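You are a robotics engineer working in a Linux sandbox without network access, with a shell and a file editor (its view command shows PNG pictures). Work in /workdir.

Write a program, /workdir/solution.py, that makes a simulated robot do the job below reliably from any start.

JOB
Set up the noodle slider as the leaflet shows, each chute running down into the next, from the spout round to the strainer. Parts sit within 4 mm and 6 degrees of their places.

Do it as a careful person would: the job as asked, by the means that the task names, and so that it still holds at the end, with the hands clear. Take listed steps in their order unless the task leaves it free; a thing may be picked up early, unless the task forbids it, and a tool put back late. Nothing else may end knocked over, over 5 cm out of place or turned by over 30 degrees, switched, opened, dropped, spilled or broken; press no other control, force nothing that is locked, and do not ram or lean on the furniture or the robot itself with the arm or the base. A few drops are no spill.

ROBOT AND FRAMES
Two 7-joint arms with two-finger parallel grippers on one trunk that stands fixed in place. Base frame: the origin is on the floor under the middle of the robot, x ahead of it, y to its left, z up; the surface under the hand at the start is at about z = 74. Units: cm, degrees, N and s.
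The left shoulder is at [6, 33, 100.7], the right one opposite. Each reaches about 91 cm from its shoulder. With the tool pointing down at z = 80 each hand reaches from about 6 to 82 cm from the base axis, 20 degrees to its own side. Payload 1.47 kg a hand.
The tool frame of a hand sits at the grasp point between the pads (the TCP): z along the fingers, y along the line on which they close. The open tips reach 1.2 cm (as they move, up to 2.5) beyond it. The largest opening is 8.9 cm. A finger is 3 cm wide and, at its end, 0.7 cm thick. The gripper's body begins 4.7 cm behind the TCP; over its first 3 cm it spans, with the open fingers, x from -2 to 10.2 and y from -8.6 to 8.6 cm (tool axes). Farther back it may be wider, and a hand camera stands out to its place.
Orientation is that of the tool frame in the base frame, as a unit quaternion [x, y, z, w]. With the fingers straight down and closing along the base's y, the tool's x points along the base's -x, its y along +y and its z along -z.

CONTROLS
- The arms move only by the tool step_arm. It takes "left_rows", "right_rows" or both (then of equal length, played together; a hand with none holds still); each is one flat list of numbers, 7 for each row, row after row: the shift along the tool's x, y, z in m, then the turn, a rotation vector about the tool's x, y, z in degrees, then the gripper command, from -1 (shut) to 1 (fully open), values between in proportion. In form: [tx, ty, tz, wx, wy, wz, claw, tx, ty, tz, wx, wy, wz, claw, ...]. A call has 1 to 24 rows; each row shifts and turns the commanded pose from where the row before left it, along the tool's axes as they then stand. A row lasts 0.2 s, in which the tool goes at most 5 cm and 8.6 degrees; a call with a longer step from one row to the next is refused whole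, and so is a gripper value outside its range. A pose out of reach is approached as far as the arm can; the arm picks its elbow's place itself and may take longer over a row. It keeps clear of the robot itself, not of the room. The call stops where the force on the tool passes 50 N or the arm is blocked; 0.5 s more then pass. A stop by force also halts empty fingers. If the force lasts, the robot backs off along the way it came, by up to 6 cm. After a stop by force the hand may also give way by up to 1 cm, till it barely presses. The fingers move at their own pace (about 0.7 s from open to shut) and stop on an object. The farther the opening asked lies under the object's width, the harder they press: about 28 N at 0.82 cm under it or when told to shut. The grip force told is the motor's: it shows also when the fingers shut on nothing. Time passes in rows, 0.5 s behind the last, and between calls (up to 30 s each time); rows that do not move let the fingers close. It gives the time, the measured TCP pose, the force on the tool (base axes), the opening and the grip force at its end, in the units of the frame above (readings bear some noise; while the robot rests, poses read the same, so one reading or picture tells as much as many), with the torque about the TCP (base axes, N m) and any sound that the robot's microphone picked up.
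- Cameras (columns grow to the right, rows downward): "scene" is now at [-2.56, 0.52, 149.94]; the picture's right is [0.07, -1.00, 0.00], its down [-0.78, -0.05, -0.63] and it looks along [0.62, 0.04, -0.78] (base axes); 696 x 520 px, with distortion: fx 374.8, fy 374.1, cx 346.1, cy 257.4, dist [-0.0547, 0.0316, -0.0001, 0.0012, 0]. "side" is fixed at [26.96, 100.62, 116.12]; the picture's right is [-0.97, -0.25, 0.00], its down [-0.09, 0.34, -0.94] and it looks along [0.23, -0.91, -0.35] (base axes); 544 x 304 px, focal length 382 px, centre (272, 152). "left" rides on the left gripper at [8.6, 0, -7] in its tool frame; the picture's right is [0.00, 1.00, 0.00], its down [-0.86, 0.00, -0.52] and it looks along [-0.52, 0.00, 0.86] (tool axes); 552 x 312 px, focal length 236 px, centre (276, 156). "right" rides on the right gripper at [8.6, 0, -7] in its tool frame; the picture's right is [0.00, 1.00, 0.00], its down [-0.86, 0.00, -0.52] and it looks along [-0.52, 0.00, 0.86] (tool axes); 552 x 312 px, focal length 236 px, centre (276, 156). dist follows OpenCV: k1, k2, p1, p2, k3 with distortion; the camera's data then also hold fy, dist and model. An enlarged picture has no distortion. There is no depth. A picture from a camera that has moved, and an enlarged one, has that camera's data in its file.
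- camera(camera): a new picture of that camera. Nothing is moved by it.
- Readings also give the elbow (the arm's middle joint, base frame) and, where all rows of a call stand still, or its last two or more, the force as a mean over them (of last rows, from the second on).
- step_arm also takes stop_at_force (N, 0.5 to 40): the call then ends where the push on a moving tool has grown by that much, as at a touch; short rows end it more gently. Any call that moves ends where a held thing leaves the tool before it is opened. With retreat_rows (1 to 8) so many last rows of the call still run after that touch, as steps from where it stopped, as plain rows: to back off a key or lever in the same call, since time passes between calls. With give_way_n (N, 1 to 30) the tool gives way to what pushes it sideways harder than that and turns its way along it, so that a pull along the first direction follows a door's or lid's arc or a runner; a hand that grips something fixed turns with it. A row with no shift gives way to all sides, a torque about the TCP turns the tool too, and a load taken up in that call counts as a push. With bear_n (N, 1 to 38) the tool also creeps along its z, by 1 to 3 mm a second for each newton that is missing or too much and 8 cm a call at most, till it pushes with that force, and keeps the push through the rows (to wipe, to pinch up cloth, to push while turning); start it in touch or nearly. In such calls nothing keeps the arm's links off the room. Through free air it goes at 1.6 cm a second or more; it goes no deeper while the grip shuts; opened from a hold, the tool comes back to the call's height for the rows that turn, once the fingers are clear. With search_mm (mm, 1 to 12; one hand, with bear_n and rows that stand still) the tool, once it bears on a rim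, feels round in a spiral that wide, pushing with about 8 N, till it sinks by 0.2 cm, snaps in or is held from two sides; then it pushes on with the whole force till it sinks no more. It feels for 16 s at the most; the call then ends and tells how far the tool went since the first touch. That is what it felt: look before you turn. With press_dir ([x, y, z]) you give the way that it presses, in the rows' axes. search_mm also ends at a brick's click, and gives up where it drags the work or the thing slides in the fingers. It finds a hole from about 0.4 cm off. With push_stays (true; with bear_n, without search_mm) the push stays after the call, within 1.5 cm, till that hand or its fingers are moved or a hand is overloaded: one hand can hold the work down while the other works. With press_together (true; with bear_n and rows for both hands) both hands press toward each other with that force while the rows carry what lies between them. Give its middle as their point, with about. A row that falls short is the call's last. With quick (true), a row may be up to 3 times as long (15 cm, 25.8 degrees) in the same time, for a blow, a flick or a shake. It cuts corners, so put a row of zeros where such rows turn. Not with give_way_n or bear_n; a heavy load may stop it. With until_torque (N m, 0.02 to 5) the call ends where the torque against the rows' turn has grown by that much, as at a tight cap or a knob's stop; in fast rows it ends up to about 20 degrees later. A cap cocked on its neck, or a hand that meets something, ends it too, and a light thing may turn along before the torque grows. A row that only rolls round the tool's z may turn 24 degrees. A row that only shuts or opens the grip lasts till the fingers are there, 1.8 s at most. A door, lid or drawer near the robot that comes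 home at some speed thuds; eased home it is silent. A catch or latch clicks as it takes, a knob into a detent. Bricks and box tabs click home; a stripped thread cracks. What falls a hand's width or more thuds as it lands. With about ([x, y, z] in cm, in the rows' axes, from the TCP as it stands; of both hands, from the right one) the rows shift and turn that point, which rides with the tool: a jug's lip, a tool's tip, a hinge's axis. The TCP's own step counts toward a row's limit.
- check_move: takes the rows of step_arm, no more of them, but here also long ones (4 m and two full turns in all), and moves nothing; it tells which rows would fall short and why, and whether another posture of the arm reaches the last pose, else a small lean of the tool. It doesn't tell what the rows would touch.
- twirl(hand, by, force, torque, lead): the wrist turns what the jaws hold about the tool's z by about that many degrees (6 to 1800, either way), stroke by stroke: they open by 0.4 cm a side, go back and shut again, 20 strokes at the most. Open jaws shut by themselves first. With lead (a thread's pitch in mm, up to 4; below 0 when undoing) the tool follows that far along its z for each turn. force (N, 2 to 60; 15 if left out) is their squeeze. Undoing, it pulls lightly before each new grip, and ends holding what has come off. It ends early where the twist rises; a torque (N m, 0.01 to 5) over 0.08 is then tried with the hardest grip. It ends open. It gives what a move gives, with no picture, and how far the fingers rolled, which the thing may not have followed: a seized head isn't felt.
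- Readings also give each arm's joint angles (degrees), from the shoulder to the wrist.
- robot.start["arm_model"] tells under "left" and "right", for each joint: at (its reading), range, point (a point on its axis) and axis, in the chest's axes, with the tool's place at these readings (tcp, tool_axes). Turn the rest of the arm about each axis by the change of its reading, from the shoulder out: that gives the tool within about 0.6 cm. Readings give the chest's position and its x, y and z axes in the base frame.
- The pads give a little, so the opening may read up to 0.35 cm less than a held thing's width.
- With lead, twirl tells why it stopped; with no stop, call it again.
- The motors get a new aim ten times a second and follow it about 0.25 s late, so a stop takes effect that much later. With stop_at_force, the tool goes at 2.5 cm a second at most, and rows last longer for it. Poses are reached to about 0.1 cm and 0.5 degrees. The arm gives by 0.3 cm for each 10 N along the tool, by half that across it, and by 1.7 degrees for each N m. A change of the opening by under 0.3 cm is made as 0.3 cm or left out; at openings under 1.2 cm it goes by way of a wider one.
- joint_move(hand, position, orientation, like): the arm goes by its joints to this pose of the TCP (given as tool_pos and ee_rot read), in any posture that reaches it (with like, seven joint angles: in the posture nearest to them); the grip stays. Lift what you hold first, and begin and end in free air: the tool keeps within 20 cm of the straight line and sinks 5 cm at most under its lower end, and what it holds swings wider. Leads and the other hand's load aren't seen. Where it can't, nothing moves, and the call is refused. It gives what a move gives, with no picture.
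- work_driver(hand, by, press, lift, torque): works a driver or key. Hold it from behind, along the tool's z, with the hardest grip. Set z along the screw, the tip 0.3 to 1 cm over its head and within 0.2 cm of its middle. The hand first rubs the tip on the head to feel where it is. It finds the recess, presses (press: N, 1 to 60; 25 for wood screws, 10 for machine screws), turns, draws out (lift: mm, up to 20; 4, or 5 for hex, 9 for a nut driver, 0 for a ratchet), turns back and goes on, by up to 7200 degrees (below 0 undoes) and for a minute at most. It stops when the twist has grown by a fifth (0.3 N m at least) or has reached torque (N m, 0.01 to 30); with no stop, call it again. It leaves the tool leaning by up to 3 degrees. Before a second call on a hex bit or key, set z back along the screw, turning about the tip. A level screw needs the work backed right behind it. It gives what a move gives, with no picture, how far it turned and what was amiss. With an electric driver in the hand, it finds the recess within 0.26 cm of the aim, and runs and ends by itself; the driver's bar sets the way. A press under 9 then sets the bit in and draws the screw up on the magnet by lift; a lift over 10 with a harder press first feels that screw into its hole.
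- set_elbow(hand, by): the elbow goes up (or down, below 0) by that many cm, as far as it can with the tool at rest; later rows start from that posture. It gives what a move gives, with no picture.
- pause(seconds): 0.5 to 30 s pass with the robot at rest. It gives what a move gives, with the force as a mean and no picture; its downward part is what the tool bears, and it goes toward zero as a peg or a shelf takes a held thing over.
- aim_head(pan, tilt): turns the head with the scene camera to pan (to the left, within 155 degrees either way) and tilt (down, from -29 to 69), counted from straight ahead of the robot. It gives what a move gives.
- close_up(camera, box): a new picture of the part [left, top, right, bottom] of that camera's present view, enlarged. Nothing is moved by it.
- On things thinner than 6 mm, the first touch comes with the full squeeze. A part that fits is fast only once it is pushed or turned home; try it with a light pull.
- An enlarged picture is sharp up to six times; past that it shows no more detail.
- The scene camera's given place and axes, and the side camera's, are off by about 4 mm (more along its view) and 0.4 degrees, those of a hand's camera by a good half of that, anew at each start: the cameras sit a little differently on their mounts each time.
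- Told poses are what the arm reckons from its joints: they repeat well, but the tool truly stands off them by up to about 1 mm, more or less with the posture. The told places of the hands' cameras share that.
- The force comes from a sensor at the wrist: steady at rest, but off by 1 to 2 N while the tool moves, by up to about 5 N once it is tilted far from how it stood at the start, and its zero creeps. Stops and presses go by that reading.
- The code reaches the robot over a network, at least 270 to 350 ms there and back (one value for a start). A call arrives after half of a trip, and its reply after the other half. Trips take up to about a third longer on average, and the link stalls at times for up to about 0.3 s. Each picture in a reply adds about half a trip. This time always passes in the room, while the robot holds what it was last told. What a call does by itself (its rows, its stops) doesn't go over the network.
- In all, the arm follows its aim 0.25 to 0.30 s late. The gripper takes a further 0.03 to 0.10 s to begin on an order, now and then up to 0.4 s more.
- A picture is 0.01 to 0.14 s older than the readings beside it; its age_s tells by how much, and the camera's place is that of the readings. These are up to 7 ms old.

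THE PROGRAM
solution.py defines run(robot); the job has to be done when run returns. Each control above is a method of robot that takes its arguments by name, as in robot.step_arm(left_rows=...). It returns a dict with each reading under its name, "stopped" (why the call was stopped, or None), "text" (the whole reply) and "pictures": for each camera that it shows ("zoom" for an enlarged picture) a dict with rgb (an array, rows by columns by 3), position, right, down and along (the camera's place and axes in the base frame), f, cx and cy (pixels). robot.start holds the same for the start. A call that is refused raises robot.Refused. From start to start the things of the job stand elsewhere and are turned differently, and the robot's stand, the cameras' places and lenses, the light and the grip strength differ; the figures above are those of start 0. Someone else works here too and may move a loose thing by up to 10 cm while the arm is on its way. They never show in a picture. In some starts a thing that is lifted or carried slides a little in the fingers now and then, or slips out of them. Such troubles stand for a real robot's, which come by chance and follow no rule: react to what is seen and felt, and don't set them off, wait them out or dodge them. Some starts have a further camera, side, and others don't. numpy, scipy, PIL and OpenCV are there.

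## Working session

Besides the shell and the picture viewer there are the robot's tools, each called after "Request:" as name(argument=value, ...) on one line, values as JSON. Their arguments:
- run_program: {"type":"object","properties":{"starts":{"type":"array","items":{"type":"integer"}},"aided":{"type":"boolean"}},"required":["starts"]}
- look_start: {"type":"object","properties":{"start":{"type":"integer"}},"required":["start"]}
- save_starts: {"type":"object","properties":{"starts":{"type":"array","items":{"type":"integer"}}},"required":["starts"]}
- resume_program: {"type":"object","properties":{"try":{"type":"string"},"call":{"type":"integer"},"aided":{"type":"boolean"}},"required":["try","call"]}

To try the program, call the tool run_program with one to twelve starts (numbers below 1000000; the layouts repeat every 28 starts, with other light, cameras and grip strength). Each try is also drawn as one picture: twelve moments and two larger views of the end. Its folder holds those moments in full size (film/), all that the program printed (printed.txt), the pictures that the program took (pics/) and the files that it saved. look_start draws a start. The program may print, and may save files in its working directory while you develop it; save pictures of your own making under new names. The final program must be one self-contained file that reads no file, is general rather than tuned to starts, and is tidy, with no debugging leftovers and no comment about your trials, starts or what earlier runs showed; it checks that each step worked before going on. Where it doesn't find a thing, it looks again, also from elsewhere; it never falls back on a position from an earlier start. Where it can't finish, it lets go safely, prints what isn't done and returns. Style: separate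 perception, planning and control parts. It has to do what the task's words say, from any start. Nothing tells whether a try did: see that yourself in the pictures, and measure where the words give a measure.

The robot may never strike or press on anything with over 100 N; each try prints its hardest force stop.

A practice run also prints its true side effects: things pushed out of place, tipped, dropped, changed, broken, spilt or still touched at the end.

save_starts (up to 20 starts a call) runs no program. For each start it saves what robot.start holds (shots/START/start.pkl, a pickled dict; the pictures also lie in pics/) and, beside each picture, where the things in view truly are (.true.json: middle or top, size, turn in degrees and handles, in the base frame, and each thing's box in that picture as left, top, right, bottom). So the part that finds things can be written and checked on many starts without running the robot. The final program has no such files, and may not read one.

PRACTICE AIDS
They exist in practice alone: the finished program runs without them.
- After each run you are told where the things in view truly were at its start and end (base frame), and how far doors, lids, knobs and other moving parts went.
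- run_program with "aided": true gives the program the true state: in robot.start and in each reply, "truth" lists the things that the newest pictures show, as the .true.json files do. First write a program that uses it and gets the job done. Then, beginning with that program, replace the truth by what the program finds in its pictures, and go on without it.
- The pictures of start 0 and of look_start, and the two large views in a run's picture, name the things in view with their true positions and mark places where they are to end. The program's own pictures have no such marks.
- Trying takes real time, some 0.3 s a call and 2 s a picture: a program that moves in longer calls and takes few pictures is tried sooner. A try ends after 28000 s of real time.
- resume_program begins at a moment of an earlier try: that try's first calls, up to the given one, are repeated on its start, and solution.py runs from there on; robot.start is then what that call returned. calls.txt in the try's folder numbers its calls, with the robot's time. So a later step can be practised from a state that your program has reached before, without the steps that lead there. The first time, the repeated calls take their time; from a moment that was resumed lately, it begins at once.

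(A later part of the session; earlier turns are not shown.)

View /workdir/tmp/m1.png

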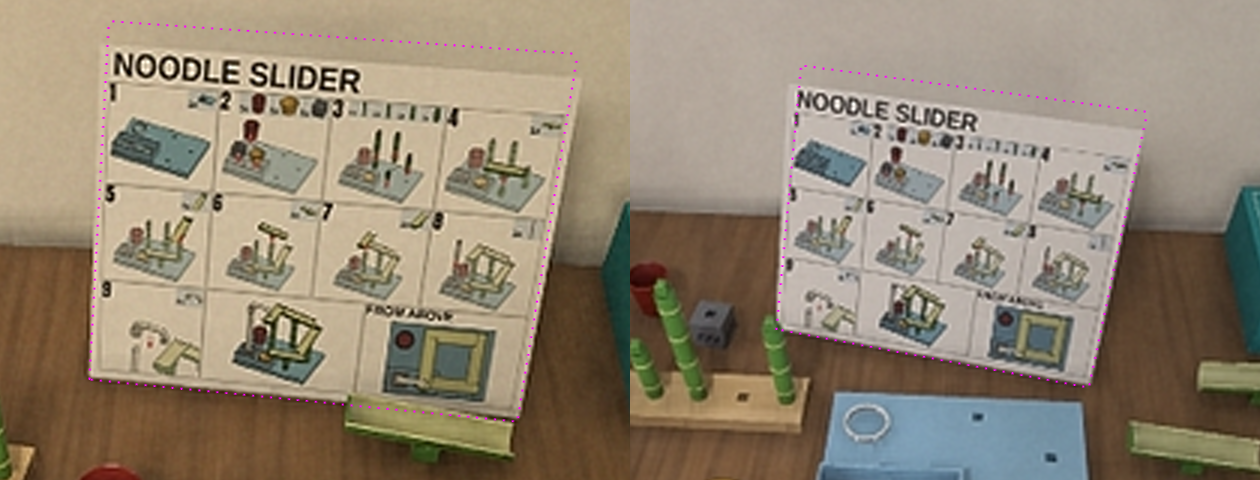

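Request:
resume_program(try="013_start0", call=102)

```text
start 0: the program ran to its end; ended at 1042 s after 483 calls; force stops 0; side effects: none; picture: runs/017_start0/film.png
truly, at the start (base frame, cm): shortest pillar middle [55.2, 44.8, 76.8], turned -165.0 degrees; noodle chute middle [34.5, -12.0, 76.4], turned 83.0 degrees; short pillar middle [64.3, 37.5, 79.7], turned -98.0 degrees; noodle chute middle [40.3, -30.0, 76.4], turned -123.0 degrees; tall pillar middle [62.2, 21.5, 82.0], turned -98.0 degrees; noodle chute middle [52.7, -25.5, 76.4], turned 93.0 degrees; tallest pillar middle [63.6, 32.2, 84.2], turned -98.0 degrees; noodle chute middle [68.7, -17.2, 76.4], turned -95.0 degrees; water pump middle [41.1, 25.1, 76.0], turned -110.0 degrees; noodle strainer middle [52.9, 52.9, 75.6], turned -105.0 degrees; dipping cup middle [52.3, 25.0, 76.8], turned 96.0 degrees; riser pipe middle [65.0, 42.9, 85.0], turned -98.0 degrees; water spout middle [36.3, 35.9, 76.1], turned -113.0 degrees; slider base middle [50.3, 0.0, 76.6], turned -90.0 degrees; pillar holder middle [63.6, 32.2, 75.0], turned -98.0 degrees
truly, at the end (base frame, cm): shortest pillar middle [44.0, -5.5, 77.5], turned 180.0 degrees; noodle chute middle [44.0, -5.5, 81.4], turned 90.0 degrees; short pillar middle [52.4, -11.0, 79.7], turned -179.0 degrees; noodle chute middle [52.4, -11.0, 85.9], turned -179.0 degrees; tall pillar middle [58.0, -2.5, 82.0], turned -90.0 degrees; noodle chute middle [58.0, -2.5, 90.4], turned -90.0 degrees; tallest pillar middle [49.5, 3.0, 84.2], turned -90.0 degrees; noodle chute middle [49.5, 3.0, 94.9], turned 0.0 degrees; water pump middle [44.1, 10.7, 78.0], turned -90.0 degrees; noodle strainer middle [44.0, 3.1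, 77.6], turned -108.0 degrees; dipping cup middle [56.1, 10.6, 78.8], turned 94.0 degrees; riser pipe middle [44.0, 10.3, 89.0], turned -90.0 degrees; water spout middle [43.9, 6.1, 99.8], turned -90.0 degrees
real 1066 cpu 45
```

```bash
cd /workdir && ls && wc -l src/*.py && cat runs/017_start0/detail.txt | head -150
```

```text
build.sh
dbg_a.py
debug_tail.py
detail.txt
dev.py
dev_fit.py
dev_models.py
ed.py
exp1.py
lib0.py
lib1.py
montage.py
pics
rect.py
runs
shapefit.py
shots
show.py
solution.py
src
start0
t1.py
t2.py
t3.py
t4.py
t5.py
t6.py
tmp
   15 src/00_head.py
  161 src/10_geometry.py
  127 src/20_models.py
  110 src/25_parts.py
  274 src/30_perception.py
  115 src/35_eyes.py
  238 src/40_planning.py
  111 src/50_control.py
  306 src/60_job.py
 1457 total
[('base', (50.3, 0.3, 76.6, -90)), ('carton', (83.7, -54.5, 78.7, 88)), ('leaflet', (80.8, -6.1, 87.2, -94)), ('pillar ho', (63.6, 32.6, 75.0, 82)), ('chute', (52.6, -25.2, 76.5, 93)), ('chute', (40.4, -29.7, 76.5, -122)), ('chute', (34.4, -12.0, 76.5, 83)), ('chute', None), ('riser pip', (65.0, 43.3, 85.1, 82)), ('tallest p', (63.7, 32.6, 84.3, 82)), ('tall pill', (62.2, 21.8, 82.0, 84)), ('spout', (36.3, 36.4, 75.9, -113)), ('short pil', (64.4, 38.0, 79.7, 83)), ('dipping c', (56.0, 10.9, 78.7, -90)), ('pump', (41.1, 25.4, 76.0, 71)), ('strainer', (44.0, 3.4, 77.5, -90)), ('shortest ', (55.2, 45.3, 76.8, 20))]
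('scene', array([0.08, 0.01, 0.1 ]), array([0.04, 0.14, 0.18])) ('left', array([0.09, 0.23, 0.15]), array([ 0.1 , -0.25, -0.09])) ('right', array([-0.02,  0.04,  0.05]), array([0.16, 0.12, 0.02])) [50.34  0.03 74.03] -90.2472685156063
[('base', (50.4, 0.0, 76.6, -90)), ('carton', (83.6, -55.2, 78.7, 88)), ('leaflet', (81.9, -6.4, 87.0, -97)), ('pillar ho', (63.8, 32.2, 75.0, 82)), ('chute', (52.5, -25.4, 76.5, 92)), ('chute', (40.3, -29.9, 76.5, -123)), ('chute', (34.4, -12.2, 76.5, 83)), ('chute', (68.6, -17.2, 76.5, -95)), ('riser pip', (65.3, 43.0, 85.1, 82)), ('tallest p', (63.9, 32.3, 84.2, 83)), ('tall pill', (62.4, 21.5, 82.0, 84)), ('spout', (36.5, 36.2, 75.8, -113)), ('short pil', (64.6, 37.6, 79.7, 82)), ('dipping c', (56.0, 10.6, 78.7, -90)), ('pump', (41.3, 25.1, 75.9, 70)), ('strainer', (44.0, 3.2, 77.5, -90)), ('shortest ', (55.4, 44.9, 76.8, 19))]
== pump call 44 t 306.5
   measure v [19] q 0.94 s 0.36 c 0.94 d[-0.15 -0.06 -0.14] r[-0.2 -0.2  0.1]
   plan left cost 2.1 lean 0 J [ 43 -13 -31 149 -10  43   0] model J7 -7 elbow off 3
   feel False d[-0.03 -0.   -0.06] r[-0.1  0.1  0. ] F [0.0, 0.0, -0.3] M [0.01, 0.0, 0.0]
   measure v [20] q 0.95 s 0.34 c 0.94 d[-0.   -0.02  0.07] r[ 0.1  0.1 -0.1]
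   opening 0.00 -> 4.39 F [-0.6, 0.4, 0.2]
   seat v [21, 22] q 0.66 s 0.23 c -1.00 d[ 0.02  0.01 -0.12] r[ 0. -0.  0.]
   hold v [23] q 0.85 s 0.36 c 0.85 d[-0.02  0.07  0.06] r[-0.1 -0.  -0.4]
   hold v [24] q 0.79 s 0.33 c 0.79 d[-0.01 -0.   -0.02] r[-0.1 -0.   0. ]
   lowered [0.   0.01 0.05] call 62 [0.0, -0.05, 0.01]
poke 0.4 [ 0.11 -0.15  0.79] [-0.8 -0.6  7.5] [0.15, -0.14, 0.01]
   hold v [25] q 0.79 s 0.33 c 0.79 d[-0.  0. -0.] r[ 0. -0. -0.]
   lowered [-0.05 -0.02  0.02] call 72 [0.01, -0.06, 0.0]
poke 0.4 [ 0.12 -0.08  0.79] [-0.4 -0.6  5.5] [0.05, -0.09, 0.0]
   lowered [ 0.05  0.04 -0.07] call 80 [0.02, -0.05, 0.0]
poke 0.4 [ 0.15 -0.05  0.78] [-0.9 -0.1  6.8] [0.21, -0.12, 0.03]
   lowered [ 0.09  0.07 -0.01] call 88 [0.04, -0.01, 0.01]
poke 0.4 [ 0.2  -0.06  0.79] [-1.  -0.2  7.5] [0.16, -0.14, 0.02]
   lowered [ 0.03  0.03 -0.06] call 96 [0.02, -0.04, 0.0]
poke 0.4 [ 0.14 -0.08  0.79] [-0.5  1.   6.4] [0.04, -0.19, 0.04]
   lowered [ 0.12 -0.01  0.05] call 104 [0.05, -0.04, 0.0]
poke 0.4 [ 0.05 -0.03  0.42] [-0.2 -0.1 -0.1] [0.06, -0.05, 0.0]
poke -0.2 [ 0.05 -0.01 -0.03] [-1.8  0.5  4.6] [0.13, 0.0, 0.06]
   opening 5.99 -> 6.05 F [0.1, -0.1, 0.0]
   left at J [ 50   2 -19 131   1  47  30] model J7 30 elbow off 0
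   measure v [26] q 0.54 s 0.19 c 0.54 d[ 0.03 -0.05 -0.04] r[-0.3  0.1  0.2]
   MISS 0.08 cm 0.7 deg
== shortest pillar call 109 t 413.3
   measure v [27] q 0.78 s 0.36 c 0.78 d[-0.16 -0.09 -0.03] r[-0.1  0.1 -4. ]
   plan left cost 1.1 lean 0 J [ 22  18 -38 117  15  49   6] model J7 16 elbow off 5
   feel False d[ 0.01 -0.02  0.  ] r[-0.3 -0.1  0.1] F [0.2, 0.0, 0.1] M [0.02, 0.01, 0.01]
   measure v [28] q 0.77 s 0.25 c 0.77 d[-0.02 -0.01 -0.04] r[ 0.  -0.1 -0.1]
   opening 0.00 -> 2.21 F [-0.2, -0.1, 0.0]
   seat v [29, 30] q 0.83 s 0.48 c -1.00 d[ 0.03 -0.    0.05] r[ 0.1 -0.  -0.2]
   hold v [31] q 0.68 s 0.24 c 0.68 d[ 0.03 -0.01  0.09] r[-0.1  0.   0.6]
   hold v [32] q 0.49 s 0.18 c 0.49 d[-0.03 -0.02 -0.03] r[-0.2  0.   0.1]
   lowered [ 0.    0.   -0.05] call 129 [-0.01, -0.06, 0.0]
poke 0.95 [-0.   -0.01  0.9 ] [-0.2 -0.1  0. ] [0.01, -0.07, 0.01]
poke -0.2 [-0.01 -0.03  0.06] [-1.1  1.4  4.4] [0.04, 0.03, 0.02]
   opening 3.81 -> 3.84 F [-0.2, 0.3, 0.1]
   left at J [ 53  20  -8 110   4  51  56] model J7 59 elbow off 1
   measure v [33] q 0.63 s 0.26 c 0.63 d[ 0.02  0.02 -0.01] r[ 0.1  0.2 -0.2]
   MISS 0.06 cm 0.6 deg
== tallest pillar call 134 t 461.4
   measure v [34, 35] q 0.79 s 0.32 c 0.79 d[-0.19 -0.03 -0.03] r[0.2 0.  0. ]
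   plan left cost 0.0 lean 0 J [ 10  21 -11  86   4  74 -99] model J7 -97 elbow off 1
   feel False d[-0.16  0.02 -0.05] r[-0.1 -0.  -0.1] F [-0.4, 0.0, -0.1] M [0.02, -0.06, 0.02]
   measure v [36, 37] q 0.66 s 0.19 c 0.66 d[ 0.02  0.01 -0.  ] r[ 0.  -0.  -0.7]
   opening 0.00 -> 2.21 F [-0.1, -0.2, -0.1]
   seat v [38, 39] q 0.49 s 0.39 c -1.00 d[-0.02  0.06 -0.09] r[ 0.  -0.1  0.1]
   hold v [40, 41] q 0.53 s 0.17 c 0.53 d[-0.06 -0.06  0.05] r[0.1 0.5 0.3]
   hold v [42, 43] q 0.47 s 0.15 c 0.47 d[ 0.01 -0.01  0.  ] r[-0.  -0.   0.2]
   lowered [-0.06 -0.04 -0.05] call 162 [-0.02, -0.03, 0.01]
poke 0.95 [-0.03 -0.05  0.97] [-0.4 -0.4  0.4] [0.0, -0.03, 0.01]
poke -0.2 [-0.07 -0.08  0.13] [-0.8 -0.1  5.4] [0.02, 0.11, 0.02]
   opening 3.81 -> 3.84 F [-0.3, 0.1, 0.0]
   left at J [ 31  10   4 101  -1  69 -55] model J7 -56 elbow off 0
   measure v [44, 45] q 0.61 s 0.27 c 0.61 d[0.09 0.05 0.03] r[ 0.  -0.1  0.1]
   MISS 0.17 cm 0.4 deg
== tall pillar call 168 t 513.5
   measure v [46, 47] q 0.82 s 0.36 c 0.82 d[-0.13 -0.01 -0.03] r[ 0.2  0.  -1.4]
   plan left cost 0.0 lean 0 J [ 14  21  -3  93   1  67 -86] model J7 -85 elbow off 0
   feel False d[-0.04  0.09 -0.01] r[ 0.  0. -0.] F [-0.3, 0.2, -0.2] M [-0.02, -0.05, 0.01]
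   measure v [48, 49] q 0.71 s 0.21 c 0.71 d[-0.   -0.   -0.02] r[-0.  -0.  -0.9]
   opening 0.00 -> 2.21 F [-0.1, 0.0, -0.3]
   seat v [50, 51] q 0.75 s 0.38 c -1.00 d[-0.01 -0.01  0.11] r[0.  0.2 0. ]
   hold v [52, 53] q 0.54 s 0.16 c 0.54 d[-0.06 -0.03  0.04] r[0.1 0.2 1. ]
   hold v [54, 55] q 0.49 s 0.15 c 0.49 d[-0.01 -0.01 -0.01] r[-0.1  0.   0.4]
   lowered [-0.08  0.05 -0.04] call 194 [0.02, 0.0, 0.01]
poke 0.95 [-0.04 -0.05  0.97] [-0.6 -0.6 -0.1] [-0.12, -0.06, 0.02]
poke -0.2 [-0.02 -0.04  0.02] [-1.2  0.5  3.7] [0.05, 0.1, 0.02]
   opening 3.81 -> 3.84 F [-0.1, -0.1, -0.1]
   left at J [ 33  33   2  75  -1  72 -57] model J7 -57 elbow off 0
   measure v [56, 57] q 0.62 s 0.25 c 0.62 d[0.07 0.03 0.01] r[ 0.  -0.3 -0.7]
   MISS 0.06 cm 0.3 deg
== short pillar call 200 t 558.2
   measure v [58, 59] q 0.72 s 0.32 c 0.72 d[-0.23 -0.03  0.  ] r[ 0.2  0.1 -0.5]
   plan left cost 1.2 lean 24 J [ 18  31 -14  89 -18  67 -69] model J7 -65 elbow off 2
   feel False d[ 0.02  0.01 -0.01] r[ 0.1 -0.2  0.2] F [0.3, -0.3, 0.4] M [0.03, 0.04, 0.02]
   measure v [60, 61] q 0.54 s 0.16 c 0.54 d[ 0.   -0.04 -0.02] r[-0.1 -0.  -1.7]
   opening 0.00 -> 2.21 F [0.3, -0.5, 0.2]
   seat v [62, 63] q 0.81 s 0.56 c -1.00 d[ 0.01 -0.05 -0.  ] r[ 0.  -0.2 -0. ]
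   hold v [64, 65] q 0.57 s 0.17 c 0.57 d[-0.02  0.03  0.01] r[0.5 0.1 1. ]
   hold v [66, 67] q 0.51 s 0.15 c 0.51 d[ 0.05 -0.01 -0.  ] r[-0.  -0.2  0. ]
   lowered [-0.    0.02  0.03] call 226 [0.0, -0.12, -0.01]
poke 0.95 [0.01 0.02 0.99] [ 0.2 -0.1  0.1] [0.02, -0.08, 0.0]
poke -0.2 [ 0.01 -0.01  0.01] [-0.9  0.9  3.4] [0.1, -0.1, 0.0]
   opening 3.81 -> 3.84 F [-0.8, 0.0, -0.2]
   left at J [ 46  27   8  97 -34  51 -91] model J7 -94 elbow off 1
   measure v [68, 69] q 0.68 s 0.26 c 0.68 d[ 0.07  0.01 -0.02] r[0.  0.1 0.5]
   MISS 0.07 cm 0.5 deg
== chute on the shortest pillar call 232 t 610.0
   measure v [70, 71] q 0.82 s 0.47 c 0.82 d[ 0.18  0.27 -0.14] r[0.3 0.  0.2]
   plan left cost 0.9 lean 0 J [ 48  20  11 111  -4  50 -36] model J7 -40 elbow off 2
   feel False d[ 0.01  0.01 -0.04] r[ 0.1 -0.1 -0.2] F [-0.2, 0.0, 0.1] M [0.02, -0.02, 0.01]
   measure v [72, 73] q 0.80 s 0.39 c 0.80 d[-0.   -0.   -0.03] r[ 0.1 -0.  -0. ]
   opening 0.00 -> 4.16 F [-0.3, 0.0, 0.0]
   seat v [74, 75] q 0.58 s 0.24 c -1.00 d[-0.01 -0.02 -0.06] r[ 0.  -0.   0.1]
   hold v [76, 77] q 0.68 s 0.36 c 0.68 d[-0.   -0.04  0.05] r[ 0.   0.4 -0.4]
   hold v [78, 79] q 0.49 s 0.18 c 0.45 d[-0.02  0.    0.01] r[ 0.   0.3 -0. ]
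   lowered [ 0.03  0.01 -0.02] call 255 [-0.03, -0.01, 0.0]
poke 0.95 [0.01 0.05 0.97] [-0.2 -0.5 -0.1] [0.04, -0.02, 0.01]
poke -0.2 [0.01 0.05 0.05] [-2.6  2.   5.6] [0.13, 0.1, 0.0]
   opening 5.76 -> 5.8 F [-0.3, 0.0, 0.1]
   left at J [ 42  17   5 106  -3  57 -42] model J7 -44 elbow off 1
   measure v [80, 81] q 0.67 s 0.30 c 0.67 d[ 0.    0.05 -0.02] r[-0.2  0.3 -0.1]
   MISS 0.12 cm 0.7 deg
== chute on the short pillar call 261 t 655.0
   measure v [82, 83] q 0.83 s 0.53 c 0.83 d[-0.02 -0.31 -0.05] r[-0.1  0.1  0.1]
   plan right cost 0.4 lean 0 J [ 53 -21 -50 151 -22  46 -36] model J7 -53 elbow off 8
   feel False d[ 0.   -0.07 -0.06] r[-0.3  0.1 -0.2] F [0.2, 0.5, 0.0] M [-0.06, 0.06, 0.0]
   measure v [84, 85] q 0.82 s 0.50 c 0.82 d[-0.03 -0.   -0.03] r[ 0.  0. -0.]
   opening 0.00 -> 4.16 F [0.3, 0.3, 0.4]
   seat v [86, 87] q 0.60 s 0.29 c -1.00 d[-0.16 -0.06  0.13] r[-0.   0.   1.1]
   hold v [88, 89] q 0.65 s 0.37 c 0.65 d[ 0.13 -0.09 -0.05] r[ 0.3  0.1 -0.4]
   hold v [90, 91] q 0.69 s 0.43 c 0.69 d[-0.01  0.    0.  ] r[0.1 0.  0. ]
   lowered [ 0.04 -0.03 -0.01] call 288 [-0.07, 0.04, -0.01]
poke 0.95 [ 0.06 -0.01  0.92] [0.  0.1 0. ] [-0.1, 0.04, -0.01]
poke -0.2 [-0.    0.   -0.07] [-0.4 -0.1  2.6] [-0.02, 0.11, -0.01]
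   opening 5.76 -> 5.73 F [0.3, 0.4, 0.5]
   left at J [ 59  11 -36 109   6  62  20] model J7 25 elbow off 3
   measure v [92, 93] q 0.77 s 0.42 c 0.77 d[-0.09 -0.05  0.03] r[-0.2  0.2 -0.1]
   MISS 0.21 cm 1.4 deg
== chute on the tall pillar call 294 t 711.3
   measure v [94, 95] q 0.82 s 0.52 c 0.82 d[ 0.02 -0.04 -0.04] r[0.2 0.  0.2]
   plan right cost 0.4 lean 0 J [ 56  13 -48 126  14  46  87] model J7 97 elbow off 5
   feel False d[-0.06 -0.   -0.03] r[-0. -0.  0.] F [0.3, 0.7, 0.2] M [-0.09, 0.07, 0.0]
   measure v [96, 97] q 0.78 s 0.45 c 0.78 d[ 0.01  0.   -0.02] r[0.2 0.  0. ]
   opening 0.00 -> 4.21 F [0.5, 0.6, 0.6]
   seat v [98, 99] q 0.77 s 0.36 c -1.00 d[-0.12 -0.05  0.07] r[-0.1 -0.  -0. ]
   hold v [100, 101] q 0.67 s 0.38 c 0.67 d[ 0.08 -0.01 -0.11] r[0.1 0.7 0.5]
   hold v [102, 103] q 0.68 s 0.40 c 0.68 d[ 0.01 -0.01  0.02] r[-0.1  0.   0. ]
   lowered [-0.07 -0.02 -0.  ] call 322 [-0.04, 0.05, 0.0]
poke 0.95 [-0.05 -0.02  0.95] [ 0.  -0.1  0.3] [-0.02, 0.05, -0.01]
poke -0.2 [-0.03 -0.03 -0.09] [ 0.1 -0.2  1.9] [-0.06, 0.05, 0.0]
   opening 5.76 -> 5.73 F [0.2, 0.3, 0.6]
   left at J [ 54  27 -31  80  14  76 -67] model J7 -59 elbow off 4
   measure v [104, 105] q 0.79 s 0.48 c 0.79 d[-0.03 -0.09  0.06] r[-0.1  0.3 -0.2]
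   MISS 0.16 cm 0.3 deg
== chute on the tallest pillar call 328 t 770.5
   measure v [106, 107] q 0.67 s 0.41 c 0.67 d[-0.05  0.07 -0.  ] r[-0.   0.   0.1]
   plan right cost 2.0 lean 0 J [ 49  55 -56  75  46  73  86] model J7 109 elbow off 12
   feel False d[ 0.1  -0.09 -0.05] r[ 0.2 -0.2 -0.4] F [0.0, 0.7, 0.4] M [-0.09, 0.02, 0.0]
   measure v [108, 109] q 0.67 s 0.30 c 0.59 d[-0.04 -0.36 -0.04] r[-0.1  0.  -0. ]
   opening 0.00 -> 4.16 F [0.4, 0.3, 3.0]
   seat v [110, 111] q 0.59 s 0.25 c -1.00 d[-0.13 -0.05  0.07] r[-0.1  0.   0.5]
   hold v [112, 113] q 0.72 s 0.36 c 0.72 d[ 0.02 -0.   -0.1 ] r[-0.  -0.1 -0.1]
```

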